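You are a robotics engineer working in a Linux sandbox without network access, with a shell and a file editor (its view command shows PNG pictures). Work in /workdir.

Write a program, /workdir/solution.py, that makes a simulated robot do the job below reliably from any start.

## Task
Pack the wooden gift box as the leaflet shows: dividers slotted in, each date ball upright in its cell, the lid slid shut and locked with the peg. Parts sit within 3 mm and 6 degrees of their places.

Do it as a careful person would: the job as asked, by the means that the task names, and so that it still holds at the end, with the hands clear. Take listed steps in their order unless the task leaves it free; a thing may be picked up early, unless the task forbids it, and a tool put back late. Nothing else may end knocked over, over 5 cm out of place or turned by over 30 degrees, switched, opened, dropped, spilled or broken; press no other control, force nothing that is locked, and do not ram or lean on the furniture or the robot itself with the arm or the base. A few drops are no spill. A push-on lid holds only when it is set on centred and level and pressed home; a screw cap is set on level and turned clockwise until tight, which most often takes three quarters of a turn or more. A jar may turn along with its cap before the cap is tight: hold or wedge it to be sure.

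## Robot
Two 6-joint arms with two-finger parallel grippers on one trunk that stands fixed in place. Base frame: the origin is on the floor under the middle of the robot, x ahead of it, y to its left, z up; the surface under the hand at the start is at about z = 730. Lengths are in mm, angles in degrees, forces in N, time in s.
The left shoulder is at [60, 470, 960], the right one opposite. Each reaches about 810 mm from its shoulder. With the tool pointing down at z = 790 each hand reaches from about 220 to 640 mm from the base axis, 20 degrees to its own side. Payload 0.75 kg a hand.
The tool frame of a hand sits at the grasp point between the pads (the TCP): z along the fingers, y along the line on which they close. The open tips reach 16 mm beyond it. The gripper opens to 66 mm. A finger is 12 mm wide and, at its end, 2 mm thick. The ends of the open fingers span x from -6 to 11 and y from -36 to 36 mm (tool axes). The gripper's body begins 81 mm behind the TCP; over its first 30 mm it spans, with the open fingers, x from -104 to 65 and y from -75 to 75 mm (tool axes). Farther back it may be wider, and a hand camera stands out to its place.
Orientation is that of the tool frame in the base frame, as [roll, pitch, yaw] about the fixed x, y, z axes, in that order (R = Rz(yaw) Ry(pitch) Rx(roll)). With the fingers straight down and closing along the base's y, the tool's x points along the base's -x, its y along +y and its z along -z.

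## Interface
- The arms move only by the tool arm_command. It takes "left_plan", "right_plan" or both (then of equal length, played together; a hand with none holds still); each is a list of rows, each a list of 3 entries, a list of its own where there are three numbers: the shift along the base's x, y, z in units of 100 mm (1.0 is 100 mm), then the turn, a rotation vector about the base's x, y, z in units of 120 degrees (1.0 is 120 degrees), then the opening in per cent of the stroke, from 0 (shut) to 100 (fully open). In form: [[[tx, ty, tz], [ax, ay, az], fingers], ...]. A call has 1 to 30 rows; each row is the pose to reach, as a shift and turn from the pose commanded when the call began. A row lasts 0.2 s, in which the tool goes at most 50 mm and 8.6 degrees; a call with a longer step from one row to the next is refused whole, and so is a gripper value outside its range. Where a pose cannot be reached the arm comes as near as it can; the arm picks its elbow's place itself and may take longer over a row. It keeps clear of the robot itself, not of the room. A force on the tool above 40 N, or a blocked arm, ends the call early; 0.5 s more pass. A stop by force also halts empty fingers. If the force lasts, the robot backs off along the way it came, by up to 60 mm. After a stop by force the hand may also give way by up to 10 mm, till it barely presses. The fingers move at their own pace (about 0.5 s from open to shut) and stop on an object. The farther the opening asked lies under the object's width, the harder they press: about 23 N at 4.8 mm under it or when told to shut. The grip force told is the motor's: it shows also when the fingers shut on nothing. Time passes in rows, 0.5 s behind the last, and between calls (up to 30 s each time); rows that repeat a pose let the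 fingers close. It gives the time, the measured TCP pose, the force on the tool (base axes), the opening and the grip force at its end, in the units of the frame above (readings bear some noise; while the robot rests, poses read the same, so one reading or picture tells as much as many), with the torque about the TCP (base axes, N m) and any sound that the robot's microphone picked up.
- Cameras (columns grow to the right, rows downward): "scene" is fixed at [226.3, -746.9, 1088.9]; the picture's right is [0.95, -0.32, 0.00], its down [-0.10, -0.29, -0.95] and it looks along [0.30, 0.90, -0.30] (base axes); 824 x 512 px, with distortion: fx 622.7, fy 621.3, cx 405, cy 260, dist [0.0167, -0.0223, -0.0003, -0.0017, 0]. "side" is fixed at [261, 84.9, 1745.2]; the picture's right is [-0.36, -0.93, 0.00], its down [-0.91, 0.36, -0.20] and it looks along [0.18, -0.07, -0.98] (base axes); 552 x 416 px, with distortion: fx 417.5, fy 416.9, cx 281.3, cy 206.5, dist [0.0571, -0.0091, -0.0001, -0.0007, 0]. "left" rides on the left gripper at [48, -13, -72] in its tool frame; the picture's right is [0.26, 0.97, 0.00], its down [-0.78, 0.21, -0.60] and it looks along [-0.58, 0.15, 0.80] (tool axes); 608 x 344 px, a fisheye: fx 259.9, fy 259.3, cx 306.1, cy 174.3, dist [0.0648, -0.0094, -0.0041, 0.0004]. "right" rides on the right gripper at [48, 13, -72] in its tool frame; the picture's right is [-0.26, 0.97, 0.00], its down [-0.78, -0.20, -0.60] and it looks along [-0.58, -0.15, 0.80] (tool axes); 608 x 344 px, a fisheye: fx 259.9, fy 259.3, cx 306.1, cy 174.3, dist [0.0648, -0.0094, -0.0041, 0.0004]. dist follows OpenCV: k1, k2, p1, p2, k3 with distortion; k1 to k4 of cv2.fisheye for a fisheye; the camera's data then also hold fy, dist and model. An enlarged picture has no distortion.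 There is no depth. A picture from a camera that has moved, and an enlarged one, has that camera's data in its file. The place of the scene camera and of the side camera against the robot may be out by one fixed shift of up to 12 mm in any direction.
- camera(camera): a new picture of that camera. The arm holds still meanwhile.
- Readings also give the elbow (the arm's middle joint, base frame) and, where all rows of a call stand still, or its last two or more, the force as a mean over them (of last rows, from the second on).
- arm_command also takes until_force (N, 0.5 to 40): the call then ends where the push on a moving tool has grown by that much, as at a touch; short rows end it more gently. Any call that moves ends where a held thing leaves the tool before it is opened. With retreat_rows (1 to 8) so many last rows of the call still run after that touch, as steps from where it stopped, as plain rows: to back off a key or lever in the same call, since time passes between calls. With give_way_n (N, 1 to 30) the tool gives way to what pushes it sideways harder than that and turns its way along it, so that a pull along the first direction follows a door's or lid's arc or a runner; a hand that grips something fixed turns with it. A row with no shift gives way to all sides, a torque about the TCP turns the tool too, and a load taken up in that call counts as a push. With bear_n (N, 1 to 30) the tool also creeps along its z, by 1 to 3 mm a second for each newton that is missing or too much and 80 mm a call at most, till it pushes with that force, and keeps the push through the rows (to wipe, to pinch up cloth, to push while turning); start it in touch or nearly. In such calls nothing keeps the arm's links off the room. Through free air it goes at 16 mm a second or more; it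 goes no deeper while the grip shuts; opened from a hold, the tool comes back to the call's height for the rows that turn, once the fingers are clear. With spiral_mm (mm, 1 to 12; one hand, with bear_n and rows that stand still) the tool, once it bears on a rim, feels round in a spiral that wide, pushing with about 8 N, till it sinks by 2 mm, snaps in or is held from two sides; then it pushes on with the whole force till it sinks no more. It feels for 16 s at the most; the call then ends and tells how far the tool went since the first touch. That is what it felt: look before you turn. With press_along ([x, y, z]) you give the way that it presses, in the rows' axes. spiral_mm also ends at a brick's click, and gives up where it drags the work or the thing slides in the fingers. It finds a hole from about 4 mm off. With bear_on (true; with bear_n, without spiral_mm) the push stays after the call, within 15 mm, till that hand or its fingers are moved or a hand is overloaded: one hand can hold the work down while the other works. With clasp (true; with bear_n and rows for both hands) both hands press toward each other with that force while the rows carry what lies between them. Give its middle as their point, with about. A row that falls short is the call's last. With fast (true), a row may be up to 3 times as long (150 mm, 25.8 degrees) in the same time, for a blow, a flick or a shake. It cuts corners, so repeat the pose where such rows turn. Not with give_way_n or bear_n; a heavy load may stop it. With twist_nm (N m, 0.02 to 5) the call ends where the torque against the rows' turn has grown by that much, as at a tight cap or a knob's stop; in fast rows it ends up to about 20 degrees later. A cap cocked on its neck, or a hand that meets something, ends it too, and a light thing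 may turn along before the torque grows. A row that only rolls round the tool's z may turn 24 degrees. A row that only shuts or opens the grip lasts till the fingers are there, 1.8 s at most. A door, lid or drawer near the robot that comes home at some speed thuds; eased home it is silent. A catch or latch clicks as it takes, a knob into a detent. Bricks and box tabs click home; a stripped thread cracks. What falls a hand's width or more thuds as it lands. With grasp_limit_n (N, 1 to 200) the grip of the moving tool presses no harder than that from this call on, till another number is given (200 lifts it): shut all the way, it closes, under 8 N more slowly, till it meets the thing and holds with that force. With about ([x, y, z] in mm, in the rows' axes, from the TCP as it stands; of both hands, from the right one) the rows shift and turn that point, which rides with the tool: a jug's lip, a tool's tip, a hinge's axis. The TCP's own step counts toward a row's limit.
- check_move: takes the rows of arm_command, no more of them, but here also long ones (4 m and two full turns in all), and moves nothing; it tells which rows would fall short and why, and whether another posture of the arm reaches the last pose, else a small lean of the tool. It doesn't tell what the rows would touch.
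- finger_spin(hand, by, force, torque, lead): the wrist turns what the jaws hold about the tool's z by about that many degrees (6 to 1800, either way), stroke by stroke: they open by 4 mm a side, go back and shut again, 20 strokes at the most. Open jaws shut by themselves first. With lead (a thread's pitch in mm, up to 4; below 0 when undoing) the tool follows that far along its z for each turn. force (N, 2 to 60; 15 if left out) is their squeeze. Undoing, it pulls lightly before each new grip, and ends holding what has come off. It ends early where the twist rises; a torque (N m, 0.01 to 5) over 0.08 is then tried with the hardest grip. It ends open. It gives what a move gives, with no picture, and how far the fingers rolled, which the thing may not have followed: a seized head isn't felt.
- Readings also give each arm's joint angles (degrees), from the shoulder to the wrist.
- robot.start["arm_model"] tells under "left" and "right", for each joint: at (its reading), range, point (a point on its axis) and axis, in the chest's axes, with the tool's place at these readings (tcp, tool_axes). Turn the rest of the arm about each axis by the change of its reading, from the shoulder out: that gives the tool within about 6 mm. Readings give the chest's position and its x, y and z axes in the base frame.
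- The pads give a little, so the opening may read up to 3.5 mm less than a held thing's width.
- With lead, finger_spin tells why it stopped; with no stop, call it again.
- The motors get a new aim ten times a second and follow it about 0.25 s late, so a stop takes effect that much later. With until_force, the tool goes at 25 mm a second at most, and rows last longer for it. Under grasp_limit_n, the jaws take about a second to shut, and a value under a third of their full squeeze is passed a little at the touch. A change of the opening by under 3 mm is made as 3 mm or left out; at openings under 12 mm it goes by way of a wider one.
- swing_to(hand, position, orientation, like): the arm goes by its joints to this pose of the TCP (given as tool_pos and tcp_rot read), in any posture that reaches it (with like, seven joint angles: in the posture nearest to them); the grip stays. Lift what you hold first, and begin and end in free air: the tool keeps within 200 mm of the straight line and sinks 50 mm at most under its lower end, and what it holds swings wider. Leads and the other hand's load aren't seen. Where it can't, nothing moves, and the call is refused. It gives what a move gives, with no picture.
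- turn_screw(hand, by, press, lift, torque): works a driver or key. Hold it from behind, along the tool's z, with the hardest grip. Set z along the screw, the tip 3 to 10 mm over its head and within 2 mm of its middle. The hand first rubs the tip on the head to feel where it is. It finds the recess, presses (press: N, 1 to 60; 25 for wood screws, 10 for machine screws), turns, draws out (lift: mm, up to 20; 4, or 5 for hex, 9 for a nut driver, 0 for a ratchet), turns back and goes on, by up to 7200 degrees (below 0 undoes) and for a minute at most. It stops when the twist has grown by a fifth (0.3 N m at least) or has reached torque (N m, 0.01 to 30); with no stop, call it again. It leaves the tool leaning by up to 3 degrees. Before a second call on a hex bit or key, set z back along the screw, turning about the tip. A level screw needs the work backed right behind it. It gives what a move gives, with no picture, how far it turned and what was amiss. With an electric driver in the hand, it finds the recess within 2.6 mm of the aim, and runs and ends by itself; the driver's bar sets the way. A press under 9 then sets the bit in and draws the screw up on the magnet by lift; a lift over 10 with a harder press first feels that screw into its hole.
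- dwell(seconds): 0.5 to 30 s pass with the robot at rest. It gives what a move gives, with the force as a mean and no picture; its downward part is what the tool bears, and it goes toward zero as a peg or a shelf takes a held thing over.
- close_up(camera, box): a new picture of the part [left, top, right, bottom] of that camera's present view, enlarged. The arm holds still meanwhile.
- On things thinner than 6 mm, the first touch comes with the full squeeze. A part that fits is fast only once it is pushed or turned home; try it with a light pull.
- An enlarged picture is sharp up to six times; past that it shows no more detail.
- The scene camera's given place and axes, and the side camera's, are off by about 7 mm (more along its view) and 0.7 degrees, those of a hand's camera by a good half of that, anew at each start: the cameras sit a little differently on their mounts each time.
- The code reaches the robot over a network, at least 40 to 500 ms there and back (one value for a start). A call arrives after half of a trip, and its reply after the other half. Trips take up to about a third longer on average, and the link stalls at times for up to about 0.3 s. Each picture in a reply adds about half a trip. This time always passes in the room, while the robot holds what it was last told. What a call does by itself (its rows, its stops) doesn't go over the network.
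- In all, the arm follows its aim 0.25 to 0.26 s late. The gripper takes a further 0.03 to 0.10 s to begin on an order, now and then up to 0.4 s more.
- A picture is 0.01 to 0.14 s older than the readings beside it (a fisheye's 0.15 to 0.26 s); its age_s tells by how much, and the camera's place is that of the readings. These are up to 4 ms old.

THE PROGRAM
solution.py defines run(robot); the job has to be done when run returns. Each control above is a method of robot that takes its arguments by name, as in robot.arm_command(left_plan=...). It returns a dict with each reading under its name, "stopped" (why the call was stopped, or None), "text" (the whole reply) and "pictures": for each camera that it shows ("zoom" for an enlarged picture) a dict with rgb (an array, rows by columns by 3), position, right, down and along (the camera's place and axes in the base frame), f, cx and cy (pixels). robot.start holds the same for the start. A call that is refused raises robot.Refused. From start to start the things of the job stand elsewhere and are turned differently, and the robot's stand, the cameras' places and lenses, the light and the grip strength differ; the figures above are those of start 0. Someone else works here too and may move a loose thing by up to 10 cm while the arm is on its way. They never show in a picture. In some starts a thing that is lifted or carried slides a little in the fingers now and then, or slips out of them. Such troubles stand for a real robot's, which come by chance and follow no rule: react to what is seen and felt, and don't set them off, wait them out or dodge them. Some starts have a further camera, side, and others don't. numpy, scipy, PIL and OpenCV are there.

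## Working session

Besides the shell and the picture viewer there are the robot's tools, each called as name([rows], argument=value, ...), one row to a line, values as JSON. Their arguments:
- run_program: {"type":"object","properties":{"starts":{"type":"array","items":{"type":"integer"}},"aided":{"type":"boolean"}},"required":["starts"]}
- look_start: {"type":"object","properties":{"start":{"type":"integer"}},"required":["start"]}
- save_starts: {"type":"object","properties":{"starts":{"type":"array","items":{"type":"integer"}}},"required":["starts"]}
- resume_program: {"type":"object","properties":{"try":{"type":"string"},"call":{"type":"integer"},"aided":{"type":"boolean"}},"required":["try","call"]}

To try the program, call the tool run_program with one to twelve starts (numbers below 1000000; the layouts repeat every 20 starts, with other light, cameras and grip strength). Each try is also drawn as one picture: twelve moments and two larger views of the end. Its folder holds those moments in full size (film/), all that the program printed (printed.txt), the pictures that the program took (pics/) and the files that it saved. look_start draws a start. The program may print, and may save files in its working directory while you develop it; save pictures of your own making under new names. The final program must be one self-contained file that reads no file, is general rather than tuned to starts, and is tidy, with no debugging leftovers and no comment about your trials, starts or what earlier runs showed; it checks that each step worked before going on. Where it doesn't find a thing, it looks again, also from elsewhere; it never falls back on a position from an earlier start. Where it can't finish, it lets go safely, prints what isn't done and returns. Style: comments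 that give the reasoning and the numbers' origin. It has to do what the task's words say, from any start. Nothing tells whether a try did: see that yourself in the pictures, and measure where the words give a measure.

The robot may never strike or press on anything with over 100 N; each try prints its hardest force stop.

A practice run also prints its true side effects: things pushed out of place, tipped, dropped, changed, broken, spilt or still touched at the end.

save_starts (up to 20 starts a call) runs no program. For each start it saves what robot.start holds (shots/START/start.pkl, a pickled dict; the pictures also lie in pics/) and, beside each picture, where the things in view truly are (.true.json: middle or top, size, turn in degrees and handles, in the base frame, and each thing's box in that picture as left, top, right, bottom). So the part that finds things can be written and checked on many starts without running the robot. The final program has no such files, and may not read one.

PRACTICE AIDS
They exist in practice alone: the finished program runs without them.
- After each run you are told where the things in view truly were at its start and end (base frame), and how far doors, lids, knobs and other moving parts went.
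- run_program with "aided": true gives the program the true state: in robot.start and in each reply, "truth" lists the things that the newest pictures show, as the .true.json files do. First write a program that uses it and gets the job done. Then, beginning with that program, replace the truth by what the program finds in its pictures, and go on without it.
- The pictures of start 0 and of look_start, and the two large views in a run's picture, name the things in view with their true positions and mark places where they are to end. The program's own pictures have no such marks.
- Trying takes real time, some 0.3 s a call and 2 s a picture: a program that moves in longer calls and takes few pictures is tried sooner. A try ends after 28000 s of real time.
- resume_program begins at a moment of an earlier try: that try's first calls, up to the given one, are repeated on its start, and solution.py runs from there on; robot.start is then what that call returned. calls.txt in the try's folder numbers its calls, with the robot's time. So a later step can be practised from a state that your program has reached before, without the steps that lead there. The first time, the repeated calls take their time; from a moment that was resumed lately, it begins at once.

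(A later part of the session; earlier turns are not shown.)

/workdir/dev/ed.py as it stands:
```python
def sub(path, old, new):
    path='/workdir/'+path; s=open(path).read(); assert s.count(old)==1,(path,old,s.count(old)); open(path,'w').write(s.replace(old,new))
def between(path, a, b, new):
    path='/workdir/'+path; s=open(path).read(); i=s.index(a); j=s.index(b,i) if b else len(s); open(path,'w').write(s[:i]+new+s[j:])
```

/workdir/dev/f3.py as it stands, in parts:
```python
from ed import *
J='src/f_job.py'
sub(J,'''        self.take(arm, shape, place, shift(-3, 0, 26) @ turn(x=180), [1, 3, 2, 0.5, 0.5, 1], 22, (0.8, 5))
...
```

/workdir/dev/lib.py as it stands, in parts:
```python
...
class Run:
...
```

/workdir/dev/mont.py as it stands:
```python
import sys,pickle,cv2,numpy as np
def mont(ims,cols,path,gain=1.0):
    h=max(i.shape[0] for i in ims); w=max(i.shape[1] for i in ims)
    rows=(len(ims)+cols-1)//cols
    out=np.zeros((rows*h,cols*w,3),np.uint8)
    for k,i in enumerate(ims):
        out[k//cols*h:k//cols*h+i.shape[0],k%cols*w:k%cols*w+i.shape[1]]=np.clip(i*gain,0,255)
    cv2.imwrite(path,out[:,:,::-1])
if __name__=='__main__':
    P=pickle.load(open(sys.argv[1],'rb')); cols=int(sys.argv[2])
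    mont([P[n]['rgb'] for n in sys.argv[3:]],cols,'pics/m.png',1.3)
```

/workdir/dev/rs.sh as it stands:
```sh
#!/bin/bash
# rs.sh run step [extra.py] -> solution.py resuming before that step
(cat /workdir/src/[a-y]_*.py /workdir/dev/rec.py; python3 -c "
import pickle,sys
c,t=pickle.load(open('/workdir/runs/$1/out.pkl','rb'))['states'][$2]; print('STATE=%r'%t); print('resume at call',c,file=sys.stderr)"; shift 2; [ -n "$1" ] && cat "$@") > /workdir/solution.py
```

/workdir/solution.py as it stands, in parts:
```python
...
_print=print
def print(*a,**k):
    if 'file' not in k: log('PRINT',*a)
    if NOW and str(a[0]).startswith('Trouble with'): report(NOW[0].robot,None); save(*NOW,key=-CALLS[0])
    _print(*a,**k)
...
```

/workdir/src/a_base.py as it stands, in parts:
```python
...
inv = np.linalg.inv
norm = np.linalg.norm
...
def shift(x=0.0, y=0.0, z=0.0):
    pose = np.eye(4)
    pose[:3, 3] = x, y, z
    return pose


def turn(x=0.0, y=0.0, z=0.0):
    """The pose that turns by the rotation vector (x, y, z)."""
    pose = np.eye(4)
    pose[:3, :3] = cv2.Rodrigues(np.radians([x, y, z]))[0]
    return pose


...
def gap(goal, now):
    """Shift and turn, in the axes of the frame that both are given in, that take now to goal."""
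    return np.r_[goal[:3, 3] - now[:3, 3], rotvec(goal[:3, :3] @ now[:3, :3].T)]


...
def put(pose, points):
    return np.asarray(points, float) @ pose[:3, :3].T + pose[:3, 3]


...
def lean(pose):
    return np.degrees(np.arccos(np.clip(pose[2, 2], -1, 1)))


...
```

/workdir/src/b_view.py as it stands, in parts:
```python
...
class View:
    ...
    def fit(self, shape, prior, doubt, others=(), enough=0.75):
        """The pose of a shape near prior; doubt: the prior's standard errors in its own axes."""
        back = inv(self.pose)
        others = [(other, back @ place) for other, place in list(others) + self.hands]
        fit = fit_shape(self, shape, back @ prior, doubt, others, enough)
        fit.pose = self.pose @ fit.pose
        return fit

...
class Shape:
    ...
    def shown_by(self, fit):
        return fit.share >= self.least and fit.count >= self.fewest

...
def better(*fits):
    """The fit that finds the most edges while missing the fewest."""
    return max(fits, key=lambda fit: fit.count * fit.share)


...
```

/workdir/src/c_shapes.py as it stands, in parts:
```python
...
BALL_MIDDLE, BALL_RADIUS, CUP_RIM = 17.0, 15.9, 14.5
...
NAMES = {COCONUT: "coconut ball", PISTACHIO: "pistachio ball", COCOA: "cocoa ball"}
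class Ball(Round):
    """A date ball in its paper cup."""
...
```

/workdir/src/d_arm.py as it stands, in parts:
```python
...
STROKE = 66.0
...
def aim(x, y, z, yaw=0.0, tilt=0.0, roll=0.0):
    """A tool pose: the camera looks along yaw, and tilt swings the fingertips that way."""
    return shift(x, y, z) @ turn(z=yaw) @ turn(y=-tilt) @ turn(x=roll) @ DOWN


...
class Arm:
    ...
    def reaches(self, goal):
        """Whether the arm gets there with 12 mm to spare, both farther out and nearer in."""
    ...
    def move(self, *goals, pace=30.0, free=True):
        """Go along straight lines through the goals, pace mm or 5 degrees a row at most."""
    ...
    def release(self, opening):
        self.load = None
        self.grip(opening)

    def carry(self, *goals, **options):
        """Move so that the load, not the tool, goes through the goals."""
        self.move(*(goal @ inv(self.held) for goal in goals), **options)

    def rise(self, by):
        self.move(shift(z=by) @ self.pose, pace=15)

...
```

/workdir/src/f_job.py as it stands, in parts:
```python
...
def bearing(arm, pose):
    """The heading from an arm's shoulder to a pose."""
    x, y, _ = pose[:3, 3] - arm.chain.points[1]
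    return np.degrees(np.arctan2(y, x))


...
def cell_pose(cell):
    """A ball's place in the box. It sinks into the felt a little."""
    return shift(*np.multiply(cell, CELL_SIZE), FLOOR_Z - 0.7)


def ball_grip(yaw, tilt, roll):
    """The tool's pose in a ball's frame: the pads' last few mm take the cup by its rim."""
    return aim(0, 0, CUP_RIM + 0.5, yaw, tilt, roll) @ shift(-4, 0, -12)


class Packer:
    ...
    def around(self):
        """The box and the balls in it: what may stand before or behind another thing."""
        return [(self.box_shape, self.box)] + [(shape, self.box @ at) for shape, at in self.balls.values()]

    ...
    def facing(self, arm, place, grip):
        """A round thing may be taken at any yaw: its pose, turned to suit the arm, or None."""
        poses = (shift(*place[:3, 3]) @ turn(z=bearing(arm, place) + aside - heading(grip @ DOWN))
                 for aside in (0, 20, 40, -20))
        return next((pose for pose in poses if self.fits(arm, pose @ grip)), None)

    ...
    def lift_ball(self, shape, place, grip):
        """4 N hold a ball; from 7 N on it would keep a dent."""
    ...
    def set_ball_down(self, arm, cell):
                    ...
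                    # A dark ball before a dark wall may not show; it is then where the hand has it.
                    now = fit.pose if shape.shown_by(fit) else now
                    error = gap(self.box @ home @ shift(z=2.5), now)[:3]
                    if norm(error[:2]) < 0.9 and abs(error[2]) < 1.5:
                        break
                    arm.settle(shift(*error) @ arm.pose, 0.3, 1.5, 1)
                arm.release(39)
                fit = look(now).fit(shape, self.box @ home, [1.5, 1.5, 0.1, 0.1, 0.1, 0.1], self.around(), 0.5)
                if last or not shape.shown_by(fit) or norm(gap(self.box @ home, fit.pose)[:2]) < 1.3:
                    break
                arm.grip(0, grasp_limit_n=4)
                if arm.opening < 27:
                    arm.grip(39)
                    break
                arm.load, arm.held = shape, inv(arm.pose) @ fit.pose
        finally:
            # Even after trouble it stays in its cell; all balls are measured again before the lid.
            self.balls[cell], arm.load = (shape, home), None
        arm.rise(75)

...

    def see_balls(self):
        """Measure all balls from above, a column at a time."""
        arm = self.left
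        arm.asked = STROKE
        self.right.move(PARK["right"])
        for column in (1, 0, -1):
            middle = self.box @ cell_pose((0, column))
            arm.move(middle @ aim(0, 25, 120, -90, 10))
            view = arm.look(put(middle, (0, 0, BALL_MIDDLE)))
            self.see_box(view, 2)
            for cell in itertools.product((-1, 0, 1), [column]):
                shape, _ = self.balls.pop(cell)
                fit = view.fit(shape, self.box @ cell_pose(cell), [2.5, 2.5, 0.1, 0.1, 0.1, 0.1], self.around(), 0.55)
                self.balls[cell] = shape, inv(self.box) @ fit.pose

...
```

```bash
cd /workdir && grep -v "settle" runs/037_start50/log.txt | cut -c1-170 | head -120; grep -o "'pistachio date ball', \[[^)]*)" runs/037_start50/log.txt
```

```text
357 grip left 66.0 -> 65.9 0.1
358 grip right 8.0 -> 8.1 0.0
359   move r move<rise [433.5  15.5 865. ] by 41.1 miss [-0.9 -1.  -5.5] F [ 6.5  9.6 -1.5]
362   move l move<search [400. 138. 910.] by 211.6 miss [0.5 0.4 0.6] F [ 0.5 -0.2 -1.4]
363 #0 find<search box 0.86 2031 [-0.4 -0.3 -1.   0.2  0.1  0.1] @ [374.4  30.6 729.4]
364 grip left 66.0 -> 65.9 0.0
365 grip right 16.1 -> 15.9 0.0
367 STEP 12 a pistachio ball t=626
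368   move r move<take_stray [374.4  30.  889.4] by 296.1 miss [0.3 0.9 0.8] F [-1.3 -1.3 -3.1]
369 #1 take_stray<add_ball box 0.91 2289 [ 0.2  0.   0.4 -0.   0.1  0. ] @ [374.6  30.6 730.4]
369 #2 find_round<take_stray pistachio_ball 0.00 0 [ 0. -0.  0.  0. -0.  0.] @ [319.1  75.6 740. ]
370   move r move<search [ 450. -215.  895.] by 257.3 miss [ 3.2 -2.   1.1] F [9.8 7.  0.4]
372   move r move<search [ 520. -215.  895.] by 66.8 miss [ 0.1 -3.   3.2] F [-9.8 -6.5 -2.8]
373 #3 find_round<find pistachio_ball 0.68 70 [2.6 3.  0.3 0.  0.  0. ] @ [546.6  -0.5 740.3]
374   move r move<find [546.6  -0.5 825.3] by 230.9 miss [-3.7  2.5  0.6] F [-6.9 -7.4 -1.3]
375 #4 fit_ball<find pistachio_ball 0.58 36 [ 3.5  9.6 -7.4  0.   0.   0. ] @ [550.1   9.1 733. ]
375 #5 fit_ball<find pistachio_ball 0.48 31 [ 1.7  0.3  1.2  0.  -0.  -0. ] @ [535.7   9.4 743.2]
375 #6 fit_ball<find pistachio_ball 0.45 29 [ 4.5  0.2  2.9  0.  -0.   0. ] @ [538.6   6.2 741.1]
375 #7 fit_ball<find pistachio_ball 0.53 34 [ 7.8  0.2  4.7  0.  -0.  -0. ] @ [542.2   4.7 738.6]
375 #8 fit_ball<find pistachio_ball 0.50 33 [ 0.9  0.   0.8 -0.   0.  -0. ] @ [539.4  -1.5 743.8]
375 #9 fit_ball<find pistachio_ball 0.34 23 [ 0.1  0.4  0.9  0.   0.  -0. ] @ [542.1  -3.9 744.6]
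375 #10 fit_ball<find pistachio_ball 0.47 32 [-0.3  0.8  1.3 -0.   0.   0. ] @ [545.5  -5.1 745.1]
375 #11 fit_ball<find pistachio_ball 0.37 25 [0.8 0.4 0.8 0.  0.  0. ] @ [549.7  -5.9 744. ]
375 #12 fit_ball<find pistachio_ball 0.40 27 [ 2.5 -1.2  1.2 -0.   0.  -0. ] @ [554.9  -4.2 742.5]
375 #13 fit_ball<find pistachio_ball 0.37 25 [ 2.9 -2.3  1.4  0.   0.  -0. ] @ [559.   -1.8 742.2]
375 #14 fit_ball<find pistachio_ball 0.42 27 [ 3.6 -3.5  1.3  0.   0.  -0. ] @ [562.3   1.9 741.4]
375 #15 fit_ball<find pistachio_ball 0.40 26 [ 0.1  0.7  1.3 -0.   0.  -0. ] @ [562.6   1.  744.8]
375 #16 fit_ball<find pistachio_ball 0.43 26 [ 5.7 -4.4 -2.3  0.  -0.   0. ] @ [567.1   9.1 738.3]
375 #17 fit_ball<find pistachio_ball 0.53 33 [ 2.  -0.8 -0.3  0.  -0.   0. ] @ [565.8   9.9 742.4]
375 #18 fit_ball<find pistachio_ball 0.55 34 [ 1.5 -0.3  0.4 -0.  -0.   0. ] @ [564.7  13.3 743.2]
375 #19 fit_ball<find pistachio_ball 0.62 39 [ 1.2 -0.6  0.5  0.   0.   0. ] @ [563.   17.2 743.5]
375 #20 fit_ball<find pistachio_ball 0.50 32 [ 0.7 -0.3  1.9  0.  -0.  -0. ] @ [559.8  19.3 744.4]
375 #21 fit_ball<find pistachio_ball 0.66 42 [ 1.4  0.5  0.2 -0.  -0.  -0. ] @ [558.3  22.2 743.1]
375 #22 fit_ball<find pistachio_ball 0.85 53 [ 1.   0.1  0.8 -0.   0.   0. ] @ [554.1  23.6 743.7]
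375 #23 fit_ball<find pistachio_ball 0.61 42 [2.  0.9 0.1 0.  0.  0. ] @ [551.   24.5 742.5]
375 #24 fit_ball<find pistachio_ball 0.53 37 [2.3 0.7 0.1 0.  0.  0. ] @ [546.9  24.  742.3]
375 #25 fit_ball<find pistachio_ball 0.49 34 [ 3.8  1.8 -0.1  0.   0.   0. ] @ [544.2  22.9 740.9]
375 #26 fit_ball<find pistachio_ball 0.47 31 [ 4.6  4.5  0.9 -0.   0.   0. ] @ [543.6  21.9 740.4]
375 #27 fit_ball<find pistachio_ball 0.56 39 [ 2.   1.4  0.9 -0.   0.   0. ] @ [538.3  17.6 742.8]
375 #28 fit_ball<find pistachio_ball 0.48 33 [ 0.3  0.1  0.4  0.   0.  -0. ] @ [535.1  13.2 744.3]
376   move r move<take [548.6   8.  804.8] by 22.7 miss [-1.3 -0.8 -1.6] F [-4.7 -4.3 -1.5]
377 #29 take<lift_ball pistachio_ball 0.80 57 [ 0.1  0.1 -0.4 -0.   0.  -0. ] @ [554.3  23.9 743.5]
378   move r move<take [548.8   8.3 759.6] by 43.6 miss [-0.6  0.8 -3.2] F [10.   9.3 -2.6]
384 #30 take<lift_ball pistachio_ball 0.81 64 [ 1.2 -0.1 -0.3 -0.   0.  -0. ] @ [554.2  23.9 742.3]
384 PRINT Trouble with a pistachio ball: the pistachio ball doesn't stand between the fingers.
385 TRUTHS [('wooden gift box', [370.0, 33.0, 757.0], -89.0, 0), ('long divider', [397.0, 31.0, 748.0], -89.0, 0), ('short divider', [371.0, 1.0, 748.0], 1.0, 0), ('long 
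386 grip left 66.0 -> 65.9 0.0
387 grip right 60.5 -> 60.7 0.1
388   move r move<rise [546.6   6.7 865. ] by 109.9 miss [-1.  -0.3  0.6] F [-1.6 -1.2 -3.1]
391   move l move<search [400. 138. 910.] by 212.1 miss [ 0.3 -1.   0.3] F [-1.2  1.7 -0.4]
392 #31 find<search box 0.87 2079 [-0.3 -0.  -0.6  0.2  0.  -0.1] @ [374.3  30.6 729.8]
393 grip left 66.0 -> 65.9 0.0
394 grip right 66.0 -> 65.9 0.0
397   move r move<take_stray [374.6  30.1 889.8] by 295.8 miss [-0.6 -0.7  3.7] F [-5.9 -8.2 -3.2]
398 #32 take_stray<add_ball box 0.92 2312 [0.1 0.2 0.3 0.  0.1 0.2] @ [374.5  30.8 730.3]
398 #33 find_round<take_stray pistachio_ball 0.14 6 [ 3.4  4.6  0.1  0.   0.  -0. ] @ [314.9  84.9 740.1]
399   move r move<search [ 450. -215.  895.] by 255.9 miss [ 1.5 -0.6  5.8] F [ 0.5 -0.7 -1.1]
401   move r move<search [ 520. -215.  895.] by 68.8 miss [ 1.  -0.2  2.5] F [3.5 1.4 0.8]
402 #34 find_round<find pistachio_ball 0.68 70 [3.1 4.6 0.4 0.  0.  0. ] @ [546.5  -0.7 740.4]
403   move r move<find [546.5  -0.7 825.4] by 227.8 miss [-1.1 -1.5 -1.1] F [0.6 1.1 0.3]
404 #35 fit_ball<find pistachio_ball 0.54 35 [ 3.   9.5 -6.5  0.   0.   0. ] @ [549.5   8.9 733.9]
404 #36 fit_ball<find pistachio_ball 0.43 30 [ 2.1  0.5  1.3  0.  -0.  -0. ] @ [535.4   9.3 743.8]
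404 #37 fit_ball<find pistachio_ball 0.43 29 [ 4.7  0.3  3.   0.  -0.  -0. ] @ [538.2   6.1 741.9]
404 #38 fit_ball<find pistachio_ball 0.43 29 [ 8.3  0.5  5.2 -0.  -0.  -0. ] @ [542.    5.1 739.2]
404 #39 fit_ball<find pistachio_ball 0.49 33 [ 1.8 -0.2  1.2 -0.   0.  -0. ] @ [539.5  -1.4 744. ]
404 #40 fit_ball<find pistachio_ball 0.40 28 [ 0.4  0.3  0.9 -0.   0.   0. ] @ [541.8  -4.1 745.3]
404 #41 fit_ball<find pistachio_ball 0.43 30 [ 0.8  0.2  1.6 -0.  -0.  -0. ] @ [545.7  -4.9 745.1]
404 #42 fit_ball<find pistachio_ball 0.33 23 [ 1.3 -0.   0.9  0.   0.   0. ] @ [549.6  -6.  744.4]
404 #43 fit_ball<find pistachio_ball 0.41 29 [ 2.6 -1.6  1.2 -0.  -0.   0. ] @ [554.7  -4.4 743.2]
404 #44 fit_ball<find pistachio_ball 0.39 27 [ 3.1 -2.3  1.3  0.   0.   0. ] @ [558.5  -2.  742.9]
404 #45 fit_ball<find pistachio_ball 0.41 28 [ 4.2 -4.1  1.   0.   0.  -0. ] @ [562.2   2.  741.7]
404 #46 fit_ball<find pistachio_ball 0.37 25 [ 0.2  0.5  1.1 -0.   0.  -0. ] @ [562.3   0.9 745.5]
404 #47 fit_ball<find pistachio_ball 0.42 28 [ 1.  -0.1  0.5  0.   0.  -0. ] @ [564.4   5.  744.6]
404 #48 fit_ball<find pistachio_ball 0.52 34 [ 2.5 -1.2 -1.1  0.  -0.   0. ] @ [565.8  10.1 742.7]
404 #49 fit_ball<find pistachio_ball 0.61 39 [ 1.8 -0.4 -0.3 -0.  -0.  -0. ] @ [564.7  13.3 743.5]
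404 #50 fit_ball<find pistachio_ball 0.55 35 [0.6 0.1 1.6 0.  0.  0. ] @ [562.   15.9 745.3]
404 #51 fit_ball<find pistachio_ball 0.51 34 [ 0.2 -0.2  2.2  0.  -0.   0. ] @ [559.2  18.8 745.9]
404 #52 fit_ball<find pistachio_ball 0.69 46 [ 1.6  0.6 -0.1 -0.  -0.   0. ] @ [557.9  22.1 743.8]
404 #53 fit_ball<find pistachio_ball 0.86 56 [ 1.3  0.4  0.3 -0.   0.  -0. ] @ [553.9  23.5 744.2]
404 #54 fit_ball<find pistachio_ball 0.49 36 [1.7 0.7 0.1 0.  0.  0. ] @ [550.3  24.3 743.8]
404 #55 fit_ball<find pistachio_ball 0.49 36 [ 1.9  0.6  0.2  0.   0.  -0. ] @ [546.1  23.7 743.6]
404 #56 fit_ball<find pistachio_ball 0.32 25 [-0.7 -1.8  1.1  0.  -0.   0. ] @ [540.3  21.1 746.3]
404 #57 fit_ball<find pistachio_ball 0.43 29 [ 3.4  2.7  1.9 -0.   0.   0. ] @ [542.1  20.1 742.7]
404 #58 fit_ball<find pistachio_ball 0.42 31 [ 3.8  3.3  1.  -0.   0.  -0. ] @ [539.2  18.7 742.1]
404 #59 fit_ball<find pistachio_ball 0.40 29 [ 0.1 -0.2  0.3 -0.  -0.   0. ] @ [534.3  12.7 745.4]
405   move r move<take [548.4   8.  805.2] by 21.8 miss [-0.4  0.5 -0.5] F [-8.5 -8.7  0.6]
406 #60 take<lift_ball pistachio_ball 0.79 54 [ 0.7  0.5 -0.7 -0.   0.   0. ] @ [554.5  23.8 743.4]
407   move r move<take [549.    8.3 759.4] by 45.3 miss [-0.8 -0.6 -2. ] F [-7.7 -7.  -0.2]
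409 #61 take<lift_ball pistachio_ball 0.77 61 [ 0.5 -0.2 -0.5 -0.  -0.  -0. ] @ [554.3  24.2 742.7]
410 grip right 0 -> 31.8 2.8
411   move r move<rise [546.5   7.3 813.5] by 58.0 miss [-1.  -0.5 -4.8] F [ 1.   0.9 -2. ]
412 #62 lift_ball<take_ball pistachio_ball 0.58 30 [ 0.3 -1.2 -0.6  0.   0.  -0. ] @ [552.3  24.4 795.4]
413   move r move<stand_ball [ 450.6 -271.4  839.6] by 295.6 miss [-0.2  1.7  3. ] F [ 5.8  3.1 -1.6]
414   move r move<stand_ball [ 450.6 -271.4  769.6] by 73.0 miss [ 1.6  1.2 -0.1] F [ 2.9  1.6 -1.2]
415 grip right 56 -> 55.5 0.1
416   move r move<rise [ 452.3 -270.2  839.5] by 70.0 miss [0.5 0.2 0.8] F [-2.2 -2.  -2.3]
417   move r move<search [ 450. -215.  895.] by 77.6 miss [ 1.7 -0.   2.5] F [ 1.6  2.1 -1.4]
418 #63 find_round<find pistachio_ball 0.87 94 [ 0.2 -1.9  1.  -0.  -0.  -0. ] @ [ 449.  -263.4  741. ]
419   move r move<find [ 449.  -263.4  826. ] by 86.4 miss [0.  1.9 1.7] F [ 6.1  3.4 -1. ]
420 #64 fit_ball<find pistachio_ball 0.75 63 [-0.4  0.   0.3  0.  -0.   0. ] @ [ 448.5 -263.4  741.3]
420 #65 fit_ball<find pistachio_ball 0.48 41 [2.4 0.1 0.5 0.  0.  0. ] @ [ 433.6 -263.4  750.6]
420 #66 fit_ball<find pistachio_ball 0.51 44 [ 0.8  0.   0.1  0.   0.  -0. ] @ [ 433.4 -267.5  752. ]
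420 #67 fit_ball<find pistachio_ball 0.48 41 [ 1.7 -0.2  0.3  0.   0.   0. ] @ [ 435.4 -271.2  751.2]
420 #68 fit_ball<find pistachio_ball 0.55 47 [ 5.9 -1.8  0.6 -0.   0.   0. ] @ [ 440.2 -274.3  747.3]
420 #69 fit_ball<find pistachio_ball 0.44 38 [ 5.7 -0.3  0.7 -0.   0.  -0. ] @ [ 442.  -275.3  747.5]
420 #70 fit_ball<find pistachio_ball 0.45 38 [ 6.6 -0.9  0.5 -0.   0.  -0. ] @ [ 445.9 -276.6  746.6]
420 #71 fit_ball<find pistachio_ball 0.60 50 [ 7.9 -1.6 -0.1 -0.   0.   0. ] @ [ 450.1 -277.   745.3]
420 #72 fit_ball<find pistachio_ball 0.63 53 [ 9.8 -2.2 -1.1  0.   0.  -0. ] @ [ 454.2 -276.3  743.2]
420 #73 fit_ball<find pistachio_ball 0.51 42 [ 2.3  0.1  0.6  0.  -0.   0. ] @ [ 455.8 -276.2  750.7]
420 #74 fit_ball<find pistachio_ball 0.59 48 [ 0.7  0.5  1.3  0.  -0.   0. ] @ [ 458.5 -274.1  752.5]
420 #75 fit_ball<find pistachio_ball 0.51 42 [ 1.4  0.1  1.  -0.  -0.  -0. ] @ [ 461.2 -270.9  751.8]
420 #76 fit_ball<find pistachio_ball 0.43 35 [ 0.2  0.3  1.8  0.  -0.  -0. ] @ [ 462.3 -267.4  753.2]
420 #77 fit_ball<find pistachio_ball 0.41 34 [ 2.2  0.2  0.1 -0.   0.  -0. ] @ [ 463.8 -263.6  750.7]
420 #78 fit_ball<find pistachio_ball 0.46 37 [ 2.7  0.1 -0.2  0.  -0.   0. ] @ [ 463.3 -259.5  750.1]
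420 #79 fit_ball<find pistachio_ball 0.39 32 [ 1.1 -0.1  1.1 -0.  -0.  -0. ] @ [ 461.1 -256.   752.1]
420 #80 fit_ball<find pistachio_ball 0.46 37 [-0.2 -0.3  1.9  0.  -0.  -0. ] @ [ 458.4 -253.1  753.5]
420 #81 fit_ball<find pistachio_ball 0.51 42 [ 1.1 -0.1  1.1 -0.   0.  -0. ] @ [ 455.8 -250.7  752. ]
420 #82 fit_ball<find pistachio_ball 0.59 48 [ 2.2  0.2  0.6  0.   0.  -0. ] @ [ 452.6 -249.2  750.9]
420 #83 fit_ball<find pistachio_ball 0.59 49 [ 1.6 -0.2  0.8 -0.  -0.  -0. ] @ [ 448.3 -248.6  751.5]
420 #84 fit_ball<find pistachio_ball 0.55 46 [ 8.7  2.  -0.4  0.   0.   0. ] @ [ 446.9 -249.7  744.4]
'pistachio date ball', [548.0, 9.0, 747.0], -168.0, 71)
'pistachio date ball', [372.0, -29.0, 752.0], -31.0, 0)
'pistachio date ball', [317.0, 89.0, 752.0], -93.0, 0)
'pistachio date ball', [431.0, 32.0, 752.0], 135.0, 0)
'pistachio date ball', [372.0, -29.0, 752.0], -31.0, 0)
'pistachio date ball', [317.0, 89.0, 752.0], -93.0, 0)
```

```bash
cd /workdir && awk '$1>=378 && $1<=384' runs/037_start50/log.txt | cut -c1-150; awk '$1>=421' runs/037_start50/log.txt | cut -c1-150
```

```text
378   move r move<take [548.8   8.3 759.6] by 43.6 miss [-0.6  0.8 -3.2] F [10.   9.3 -2.6]
379   move r move<settle [548.8   8.3 759.6] by 3.3 miss [-0.8  0.7 -2.7] F [ 5.9  6.6 -3.7]
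380   move r move<settle [548.8   8.3 759.6] by 2.9 miss [ 0.  -0.5 -2.4] F [ 2.5  3.2 -1.9]
381   move r move<settle [548.8   8.3 759.6] by 2.5 miss [-1.2 -0.6 -2.4] F [-0.4 -0.7 -3.5]
382   move r move<settle [548.8   8.3 759.6] by 2.7 miss [-2.  -1.3 -2.5] F [15.2 14.5 -5.4]
383   move r settle<take [548.8   8.3 758.7] by 2.9 miss [-2.5 -1.6 -4. ] F [16.8 16.6 -8.6]
384 #30 take<lift_ball pistachio_ball 0.81 64 [ 1.2 -0.1 -0.3 -0.   0.  -0. ] @ [554.2  23.9 742.3]
384 PRINT Trouble with a pistachio ball: the pistachio ball doesn't stand between the fingers.
421   move r move<take [ 448.7 -264.5  813.9] by 14.2 miss [0.2 0.2 1.1] F [ 4.5  2.6 -1.6]
422 #89 take<lift_ball pistachio_ball 0.76 61 [-1.   0.1  0.1  0.   0.  -0. ] @ [ 447.7 -264.   741.4]
423   move r move<take [ 447.9 -265.   769. ] by 46.0 miss [-1.5 -2.2 -0.5] F [-3.8 -1.9 -1.8]
424   move r settle<take [ 447.9 -265.1  769.3] by 2.7 miss [-0.3 -0.7 -0.1] F [-0.3  0.1 -1.8]
425   move r settle<take [ 447.8 -265.1  769.4] by 0.8 miss [0.1 1.  0.3] F [-3.3 -1.3 -2.2]
426   move r settle<take [ 447.9 -265.1  769.5] by 1.1 miss [ 1.1 -0.   0.9] F [-5.2 -2.8 -1.5]
427   move r settle<take [ 447.9 -265.1  769.9] by 1.1 miss [0.6 0.3 0.2] F [-5.4 -2.8 -1.7]
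428   move r settle<take [ 447.9 -265.   769.9] by 0.7 miss [ 0.2 -0.1  0.4] F [-4.7 -2.2  0.4]
429 #90 take<lift_ball pistachio_ball 0.85 67 [ 0.2  0.2 -0.6 -0.  -0.  -0. ] @ [ 447.8 -263.7  740.8]
430 grip right 0 -> 31.8 3.7
431   move r move<rise [ 448.9 -264.7  828.8] by 58.0 miss [ 2.5  0.7 -1. ] F [ 1.7  0.  -2.8]
432 #91 lift_ball<take_ball pistachio_ball 0.90 46 [ 1.5 -0.6 -0.8  0.   0.   0. ] @ [ 452.  -262.6  796.9]
433   move r move<carry [426.6  30.9 828.3] by 295.8 miss [-3.   2.4  1. ] F [1.8 4.1 0.7]
434   move r move<carry [426.5  30.9 806.3] by 23.3 miss [-0.2 -0.7 -1.8] F [ 6.7 11.6  0.4]
435 #92 add_ball<<module> box 0.83 969 [ 0.2  0.6  0.5  0.   0.  -0.1] @ [374.7  31.4 730.5]
435 #93 add_ball<<module> pistachio_ball 0.66 27 [-0.5  1.2 -2.1 -0.  -0.   0. ] @ [426.8  32.3 771.5]
436   move r move<carry [427.   30.2 780.7] by 23.8 miss [-0.6 -1.4 -2.5] F [ 3.1  6.2 -0.9]
437   move r settle<add_ball [427.   30.3 779.2] by 1.9 miss [ 0.4 -0.8 -0.1] F [ 0.   0.5 -0.8]
438   move r settle<add_ball [427.   30.3 779.2] by 0.9 miss [0.4 1.4 1.1] F [3.5 7.4 0.6]
439   move r settle<add_ball [427.   30.3 779.9] by 1.5 miss [-1.8  1.7  0.8] F [-2.6 -6.1 -0.3]
440   move r settle<add_ball [427.   30.3 780.6] by 2.5 miss [ 0.9 -0.   1.1] F [ -6.2 -11.8   1.6]
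441   move r settle<add_ball [427.   30.2 781.4] by 0.9 miss [0.5 0.8 0.8] F [ 1.5  1.4 -0.2]
442   move r move<carry [427.   30.2 771.2] by 11.0 miss [2.  0.9 0.5] F [2.4 4.3 0.8]
443 #94 look<set_ball_down box 0.91 668 [-0.   0.1  0.6 -0.3 -0.1 -0.1] @ [374.6  31.5 730.6]
443 #95 set_ball_down<add_ball pistachio_ball 0.48 26 [ 0.2 -0.7 -0.5 -0.  -0.   0. ] @ [430.   32.5 738.2]
444   move r settle<set_ball_down [426.6  30.9 771.6] by 2.4 miss [ 2.4 -0.8  1.1] F [ -8.9 -15.4   1.1]
445 #96 look<set_ball_down box 0.94 697 [ 0.  -0.3  0.4 -0.3  0.   0.1] @ [374.6  31.2 730.4]
445 #97 set_ball_down<add_ball pistachio_ball 0.64 34 [ 0.7 -0.2 -1.  -0.  -0.   0. ] @ [430.7  31.8 738.6]
446   move r settle<set_ball_down [426.   30.4 772.3] by 3.0 miss [-0.4  0.5 -0.5] F [ -7.6 -13.5   1.6]
447 #98 look<set_ball_down box 0.93 697 [ 0.1  0.1  0.2 -0.3 -0.1  0. ] @ [374.8  31.3 730.2]
447 #99 set_ball_down<add_ball pistachio_ball 0.59 26 [ 0.6 -0.4 -1.  -0.   0.  -0. ] @ [426.9  32.4 737.9]
448   move r settle<set_ball_down [426.5  30.7 771.9] by 0.9 miss [-0.2  0.5  0.5] F [-4.3 -6.3  0.7]
449 grip right 39 -> 39.2 0.0
450 #100 look<set_ball_down box 0.91 700 [-0.2  0.2  0.3 -0.2 -0.  -0. ] @ [374.6  31.5 730.3]
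450 #101 set_ball_down<add_ball pistachio_ball 0.69 38 [-0.4 -2.   0.   0.  -0.  -0. ] @ [427.2  30.3 735.6]
451 grip right 0 -> 28.9 4.6
452 #102 look<set_ball_down box 0.94 717 [ 0.1 -0.1  0.2 -0.3 -0.1  0.1] @ [374.6  31.4 730.2]
452 #103 set_ball_down<add_ball pistachio_ball 0.79 37 [ 1.3  4.3 -0.1 -0.   0.   0. ] @ [428.4  34.6 735.5]
453   move r move<settle [426.   30.9 776.9] by 3.5 miss [ 0.5  1.1 -2.5] F [-1.4 -4.2 -1.5]
454 #104 look<set_ball_down box 0.94 733 [ 0.   0.   0.4 -0.3 -0.  -0.1] @ [374.7  31.4 730.4]
454 #105 set_ball_down<add_ball pistachio_ball 0.72 33 [ 1.3  4.3 -0.1  0.   0.   0. ] @ [428.3  33.4 735.6]
455   move r move<settle [425.9  30.8 777. ] by 2.9 miss [ 0.1  0.2 -2.6] F [ 5.1  8.8 -5. ]
456 #106 look<set_ball_down box 0.93 721 [ 0.  -0.1  0.3 -0.3 -0.1  0. ] @ [374.7  31.4 730.3]
456 #107 set_ball_down<add_ball pistachio_ball 0.73 32 [ 1.4  4.2 -0.1 -0.   0.   0. ] @ [427.8  32.2 735.5]
457   move r move<settle [425.9  30.9 777.1] by 2.7 miss [-1.1 -1.2 -1.8] F [-3.5 -5.3 -2.8]
458 grip right 39 -> 38.9 0.0
459 #108 look<set_ball_down box 0.90 739 [-0.2  0.2  0.3 -0.2  0.1  0. ] @ [374.5  31.5 730.3]
459 #109 set_ball_down<add_ball pistachio_ball 0.60 38 [-1.3 -0.7  0.   0.  -0.  -0. ] @ [426.2  31.5 735.5]
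460 grip right 0 -> 17.4 1.6
461 grip right 39 -> 39.2 0.1
462   move r move<rise [425.2  32.  855.3] by 75.0 miss [-0.3  0.3  1.1] F [ 3.7  5.7 -0.6]
465 TRUTHS [('wooden gift box', [370.0, 33.0, 757.0], -89.0, 0), ('long divider', [397.0, 31.0, 748.0], -89.0, 0), ('short divider', [371.0, 1.0, 748.
465 RESULT box [370.0, 33.0] 1.0 coco+0+0 1.0,0.5,0 | coco+1+1 1.0,0.6,0 | coco+4-3 15.0,4.5,4 | coco+4-4 11.8,-6.4,4 | coco+4-5 8.5,-17.4,4 | coco-1-
```

```bash
cd /workdir && cat > dev/h2.py <<'EOF'
from lib import *
for name in sys.argv[1:]:
    R=Run(name); out=[]
    for k,f in enumerate(R.fits):
        if f['by'].startswith('see_balls') and f['shape'][0]=='Ball':
            v=R[k]; t=time.time(); shape=v.shape
            s=v.fit(shape,v.prior,[2.5,2.5,.1,.1,.1,.1],v.others,.55); w=v.fit(shape,v.prior,[6,6,.1,.1,.1,.1],v.others,.7)
            middle = shift(*put(s.pose, (0, 0, BALL_MIDDLE)))
            l=better(*[v.fit(shape, middle @ turn(z=way) @ turn(y=71) @ shift(z=-BALL_MIDDLE), [2,2,2, 0.1, 0.1, 0.1], v.others, enough=0) for way in range(0, 360, 30)])
            out.append('%s %d/%d%s/%d'%(v.shape.name[3:5],100*s.share,100*w.share,'!' if norm(gap(s.pose,w.pose)[:2])>1 else '',100*l.share))
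            if len(out)==9: break
    print(name[-2:],'  '.join(out),flush=True)
EOF
cd dev; (python3 h2.py 034_start33 034_start36 034_start43 034_start44 034_start46 034_start47 > /tmp/a.txt &  python3 h2.py 034_start48 034_start49 034_start50 034_start51 034_start52 > /tmp/b.txt; wait); cat /tmp/a.txt /tmp/b.txt; grep see_balls ../runs/034_start50/log.txt | grep '#' | cut -c1-100
```

```text
33 ta 45/45/50  oa 55/57/55  on 66/66/62  oa 46/47/46  on 41/41/56  ta 46/48/55  on 41/42/50  ta 42/42/58  oa 45/45/51
36 ta 56/56/57  oa 58/58/62  on 67/68/67  oa 64/65/61  on 60/60/61  ta 48/45/58  on 50/50/52  ta 54/55/60  oa 61/61/55
43 ta 42/42/54  oa 53/53/53  on 57/60/63  oa 49/49/41  on 45/45/56  ta 48/48/50  on 52/50/51  ta 52/52/53  oa 42/42/52
44 ta 56/57/64  oa 57/60/58  on 57/57/62  oa 56/56/55  on 58/58/63  ta 59/60/59  on 57/57/54  ta 61/63/61  oa 59/61/64
46 ta 56/56/59  oa 62/63/59  on 63/63/68  oa 60/60/61  on 57/56/58  ta 50/42!/54  on 65/65/58  ta 61/60/57  oa 57/57/56
47 ta 59/59/58  oa 57/55/60  on 64/64/62  oa 56/56/54  on 63/63/60  ta 45/46/62  on 61/62/61  ta 57/57/54  oa 54/54/54
48 ta 58/59/65  oa 60/58/60  on 57/57/68  oa 48/46/51  on 69/69/58  ta 57/59/58  on 70/71/63  ta 60/60/62  oa 52/46/61
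49 ta 59/59/62  oa 54/53/59  on 56/56/62  oa 54/54/48  on 57/58/60  ta 46/46/59  on 54/54/57  ta 59/59/59  oa 57/58/54
50 ta 56/56/57  oa 64/64/57  on 71/75/61  oa 55/56/57  on 52/50/58  ta 72/70/86  on 55/55/56  ta 58/58/56  oa 55/53/51
51 ta 51/51/57  oa 45/45/59  on 67/72/65  oa 47/48/50  on 47/47/54  ta 50/50/63  on 48/42/55  ta 52/52/56  oa 54/53/56
52 ta 67/67/60  oa 59/59/61  on 80/85/64  oa 57/57/52  on 59/60/67  ta 54/56/57  on 65/65/56  ta 59/59/60  oa 48/47/49
505 #375 see_balls<check_balls box 0.88 2123 [ 0.3  0.  -0.3  0.3 -0.1  0.1] @ [374.3  30.9 729.7]
505 #376 see_balls<check_balls pistachio_ball 0.56 46 [ 0.5  0.8  0.  -0.   0.   0. ] @ [320.7  89.7
505 #377 see_balls<check_balls cocoa_ball 0.65 55 [ 1.4  0.3  0.  -0.  -0.   0. ] @ [374.5  90.2 735
505 #378 see_balls<check_balls coconut_ball 0.71 40 [ 0.8  0.2  0.  -0.  -0.  -0. ] @ [427.   91.  7
507 #379 see_balls<check_balls box 0.93 2096 [ 0.1  0.3 -0.1  0.5 -0.1 -0.1] @ [374.3  31.1 729.9]
507 #380 see_balls<check_balls cocoa_ball 0.56 45 [-0.1  1.1  0.  -0.   0.  -0. ] @ [321.2  31.2 735
507 #381 see_balls<check_balls coconut_ball 0.53 45 [-0.4  0.7  0.  -0.   0.  -0. ] @ [374.   31.8 7
507 #382 see_balls<check_balls pistachio_ball 0.73 37 [ 0.2 -2.8  0.   0.  -0.   0. ] @ [427.5  29.2
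509 #383 see_balls<check_balls box 0.86 1429 [ 0.  -0.1  0.4  0.3  0.2  0. ] @ [374.4  31.  730.4]
509 #384 see_balls<check_balls coconut_ball 0.55 43 [ 0.6  0.6  0.  -0.   0.   0. ] @ [323.  -28.3 7
509 #385 see_balls<check_balls pistachio_ball 0.58 49 [ 0.6 -0.2  0.  -0.  -0.   0. ] @ [376.  -28.2
509 #386 see_balls<check_balls cocoa_ball 0.55 46 [-0.6 -1.2  0.  -0.  -0.  -0. ] @ [427.9 -28.2 735
530 #396 see_balls<check_balls box 0.94 2216 [ 0.9  1.1 -0.2  0.2 -0.1 -0. ] @ [374.5  30.9 729.8]
530 #397 see_balls<check_balls pistachio_ball 0.62 50 [ 0.4  0.5  0.  -0.   0.   0. ] @ [320.9  89.5
530 #398 see_balls<check_balls cocoa_ball 0.60 50 [ 1.2  0.1  0.  -0.   0.  -0. ] @ [374.6  90.  735
530 #399 see_balls<check_balls coconut_ball 0.82 46 [ 0.7  0.   0.  -0.  -0.   0. ] @ [427.2  90.8 7
532 #400 see_balls<check_balls box 0.92 2117 [-1.2  1.1 -0.2  0.4  0.2  0.1] @ [373.2  32.  729.8]
532 #401 see_balls<check_balls cocoa_ball 0.63 51 [-0.1  1.   0.  -0.   0.  -0. ] @ [320.1  32.  735
532 #402 see_balls<check_balls coconut_ball 0.54 43 [-0.3  0.4  0.  -0.  -0.  -0. ] @ [372.9  32.3 7
532 #403 see_balls<check_balls pistachio_ball 0.77 40 [ 0.5 -2.1  0.   0.  -0.  -0. ] @ [426.8  30.8
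534 #404 see_balls<check_balls box 0.90 1509 [ 1.2 -1.2  0.6  0.5 -0.  -0.1] @ [374.5  30.8 730.6]
534 #405 see_balls<check_balls coconut_ball 0.57 44 [ 0.5  0.5  0.  -0.   0.  -0. ] @ [323.  -28.6 7
534 #406 see_balls<check_balls pistachio_ball 0.51 43 [ 0.3 -0.   0.  -0.   0.   0. ] @ [375.7 -28.3
534 #407 see_balls<check_balls cocoa_ball 0.60 50 [-0.3 -0.8  0.  -0.  -0.   0. ] @ [428.1 -28.2 735
558 #417 see_balls<check_balls box 0.93 2187 [ 0.7  1.  -0.2  0.2 -0.  -0.1] @ [374.2  30.9 729.8]
558 #418 see_balls<check_balls pistachio_ball 0.54 44 [ 0.3  0.6  0.   0.   0.  -0. ] @ [320.6  89.6
558 #419 see_balls<check_balls cocoa_ball 0.58 49 [ 1.1  0.1  0.  -0.   0.   0. ] @ [374.4  90.  735
558 #420 see_balls<check_balls coconut_ball 0.81 47 [ 0.7 -0.1  0.  -0.  -0.   0. ] @ [427.   90.7 7
560 #421 see_balls<check_balls box 0.91 2078 [-0.1  0.1  0.2  0.3  0.1  0. ] @ [374.2  31.  730.2]
560 #422 see_balls<check_balls cocoa_ball 0.57 47 [-0.2  0.9  0.  -0.   0.  -0. ] @ [321.   31.1 735
560 #423 see_balls<check_balls coconut_ball 0.55 47 [ 0.1  0.8  0.  -0.  -0.   0. ] @ [374.2  31.8 7
560 #424 see_balls<check_balls pistachio_ball 0.67 36 [ 0.9 -1.4  0.   0.   0.  -0. ] @ [428.1  30.4
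562 #425 see_balls<check_balls box 0.91 1514 [ 0.2  0.1  0.2  0.5 -0.   0.1] @ [374.3  31.1 730.2]
562 #426 see_balls<check_balls coconut_ball 0.62 48 [ 0.6  0.5  0.  -0.  -0.   0. ] @ [322.9 -28.3 7
562 #427 see_balls<check_balls pistachio_ball 0.59 49 [ 0.5  0.   0.  -0.  -0.   0. ] @ [375.8 -27.9
562 #428 see_balls<check_balls cocoa_ball 0.60 50 [-0.6 -0.9  0.  -0.  -0.   0. ] @ [427.8 -27.9 735
```

```bash
cd /workdir && cat > /tmp/e.py <<'EOF'
import sys; sys.path.insert(0,'/workdir/dev')
from ed import *
F='src/f_job.py'
sub(F,'''                if last or not shape.shown_by(fit) or norm(gap(self.box @ home, fit.pose)[:2]) < 1.3:
                    break
''','''                if last or not shape.shown_by(fit) or norm(gap(self.box @ home, fit.pose)[:2]) < 1.3:
                    break
                # If it has slid down in the fingers, their tips would now pinch it above its middle.
                if put(inv(fit.pose) @ arm.pose, (4, 0, 16))[2] > BALL_MIDDLE - 1:
                    break
''')
sub(F,'''                fit = view.fit(shape, self.box @ cell_pose(cell), [2.5, 2.5, 0.1, 0.1, 0.1, 0.1], self.around(), 0.55)
''','''                fit = better(*(view.fit(shape, self.box @ cell_pose(cell), [off, off, 0.1, 0.1, 0.1, 0.1], self.around(), 0.55)
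                               for off in (2.5, 6)))
''')
EOF
python3 /tmp/e.py; dev/rs.sh 037_start50 12 <(echo "
_restore=restore
def restore(r,t):
    j,i=_restore(r,t); return j,i") ; grep -c . runs/037_start50/calls.txt; tail -5 runs/037_start50/calls.txt;  python3 -c "
import pickle; print({k:v[0] for k,v in pickle.load(open('/workdir/runs/037_start50/out.pkl','rb'))['states'].items()})"
```

```text
465
461 783.8 s arm_command
462 786.2 s arm_command
463 786.5 s camera
464 786.9 s camera
465 787.2 s camera
{12: 367, -385: 385, 13: 462}resume at call 367
```

```bash
cd /workdir && cat > dev/topple.py <<'EOF'

def topple(robot,job,centre,flavour,way,rng,at=None):
    arm=job.right; shape=Ball(flavour); arm.asked=STROKE
    place=shift(centre[0]+4,centre[1]-2,740); dest=place if at is None else shift(*at)
    for _ in range(3000):
        grip=ball_grip(0,rng.choice([-20,-10,0,20,35]),rng.choice([-20,0,20])); pl=job.facing(arm,place,grip) 
        tool=aim(0,0,0,bearing(arm,dest)+rng.uniform(-60,60),rng.choice([-20,-10,0,20,35]),rng.choice([-25,0,25])); ball=tool@inv(grip)
        d=np.degrees(np.arctan2(ball[1,2],ball[0,2]))
        if lean(ball)<45 or abs((d-way+180)%360-180)>20 or pl is None: continue
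        ball=shift(*(dest[:3,3]+(0,0,23)-put(ball,(0,0,17))))@ball
        if arm.reaches(ball@grip): break
    else: _print('no way',centre,way); return
    arm.move(shift(z=80)@pl@grip); job.lift_ball(shape,pl,grip); job.vacant.pop()
    arm.carry(shift(z=60)@ball); arm.carry(ball,pace=10); arm.release(60); arm.rise(80)
_steps=Packer.steps
def steps_(job):
    S=_steps(job); name,step=S[7]
    def first():
        if not hasattr(job,'toppled'):
            job.toppled=1; rng=np.random.default_rng(1); T=[t for t in job.robot.camera(camera='scene')['truth'] if 'ball' in t['name']]
            for k,way,at in PLAN:
                t=T[k]; fl=[f for f,n in NAMES.items() if n[:6]==t['name'][:6]][0]
                try: topple(job.robot,job,t['centre'],fl,way,rng,at)
                except Trouble as e: _print('topple',e); job.right.load=None; job.right.grip(60); job.right.rise(80)
            _print([(t['name'][:5],t['centre'],t['tilt']) for t in job.robot.camera(camera='scene')['truth'] if t['tilt']])
        step()
    S[7]=name,first; return S
Packer.steps=steps_
EOF
dev/rs.sh 034_start44 7 dev/topple.py <(echo "UNTIL=17; PLAN=[(0,130,None),(2,-140,None),(3,-50,None),(4,40,None),(6,-140,None),(7,120,None),(8,30,None)]")
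```

```text
resume at call 212
```

resume_program(try="034_start44", call=212, aided=true)

```text
start 44: the program ran to its end; ended at 757 s after 282 calls; force stops 0; side effects: none; picture: runs/038_start44/film.png
truly, at the start (base frame, mm): wooden gift box middle [535.0, 20.0, 757.0], turned -99.0 degrees; long divider middle [403.0, 321.0, 752.0], turned -95.0 degrees; short divider middle [340.0, 327.0, 752.0], turned -95.0 degrees; long divider middle [435.0, 318.0, 752.0], turned -95.0 degrees; short divider middle [371.0, 324.0, 752.0], turned -95.0 degrees; coconut date ball middle [431.0, -158.0, 756.0], turned -89.0 degrees; coconut date ball middle [432.0, -228.0, 756.0], turned -89.0 degrees; coconut date ball middle [434.0, -298.0, 756.0], turned -89.0 degrees; pistachio date ball middle [506.0, -157.0, 756.0], turned -89.0 degrees; pistachio date ball middle [507.0, -227.0, 756.0], turned -89.0 degrees; pistachio date ball middle [509.0, -297.0, 756.0], turned -89.0 degrees; cocoa date ball middle [581.0, -156.0, 756.0], turned -89.0 degrees; cocoa date ball middle [582.0, -226.0, 756.0], turned -89.0 degrees; cocoa date ball middle [584.0, -296.0, 756.0], turned -89.0 degrees; sliding window lid middle [554.0, 307.0, 757.0], turned -95.0 degrees; brass peg middle [369.0, -315.0, 760.0], turned -89.0 degrees
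truly, at the end (base frame, mm): wooden gift box middle [380.0, 33.0, 757.0], turned -90.0 degrees; long divider middle [407.0, 31.0, 748.0], turned -90.0 degrees; short divider middle [380.0, 1.0, 748.0], turned 0.0 degrees; long divider middle [354.0, 30.0, 748.0], turned -90.0 degrees; short divider middle [380.0, 60.0, 748.0], turned 0.0 degrees; coconut date ball middle [382.0, 32.0, 752.0], turned -170.0 degrees; coconut date ball middle [433.0, 88.0, 752.0], turned -91.0 degrees; coconut date ball middle [398.0, -183.0, 756.0], turned -61.0 degrees; pistachio date ball middle [521.0, -169.0, 756.0], turned -158.0 degrees; pistachio date ball middle [515.0, -221.0, 756.0], turned -48.0 degrees; pistachio date ball middle [509.0, -297.0, 756.0], turned -89.0 degrees; cocoa date ball middle [581.0, -156.0, 756.0], turned -89.0 degrees; cocoa date ball middle [578.0, -217.0, 756.0], turned -157.0 degrees; cocoa date ball middle [606.0, -287.0, 756.0], turned -45.0 degrees; sliding window lid middle [556.0, 307.0, 757.0], turned -95.0 degrees; brass peg middle [369.0, -314.0, 760.0], turned -89.0 degrees
no way [581.0, -156.0, 756.0] -140
[('cocon', [421.0, -158.0, 756.0], 107), ('cocon', [435.0, -311.0, 756.0], 107), ('pista', [522.0, -170.0, 756.0], 107), ('pista', [515.0, -221.0, 756.0], 71), ('cocoa', [578.0, -217.0, 756.0], 106), ('cocoa', [607.0, -286.0, 756.0], 107)]
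Trouble with a coconut ball: the coconut ball isn't seen where it should be.
Trouble with a coconut ball: the coconut ball isn't seen where it should be.
Trouble with a coconut ball: the coconut ball isn't seen where it should be.
Trouble with a coconut ball: the right arm was stopped: the coconut ball has slipped out.
Trouble with a coconut ball: the coconut ball isn't seen where it should be.
Not done from 9 a coconut ball
```

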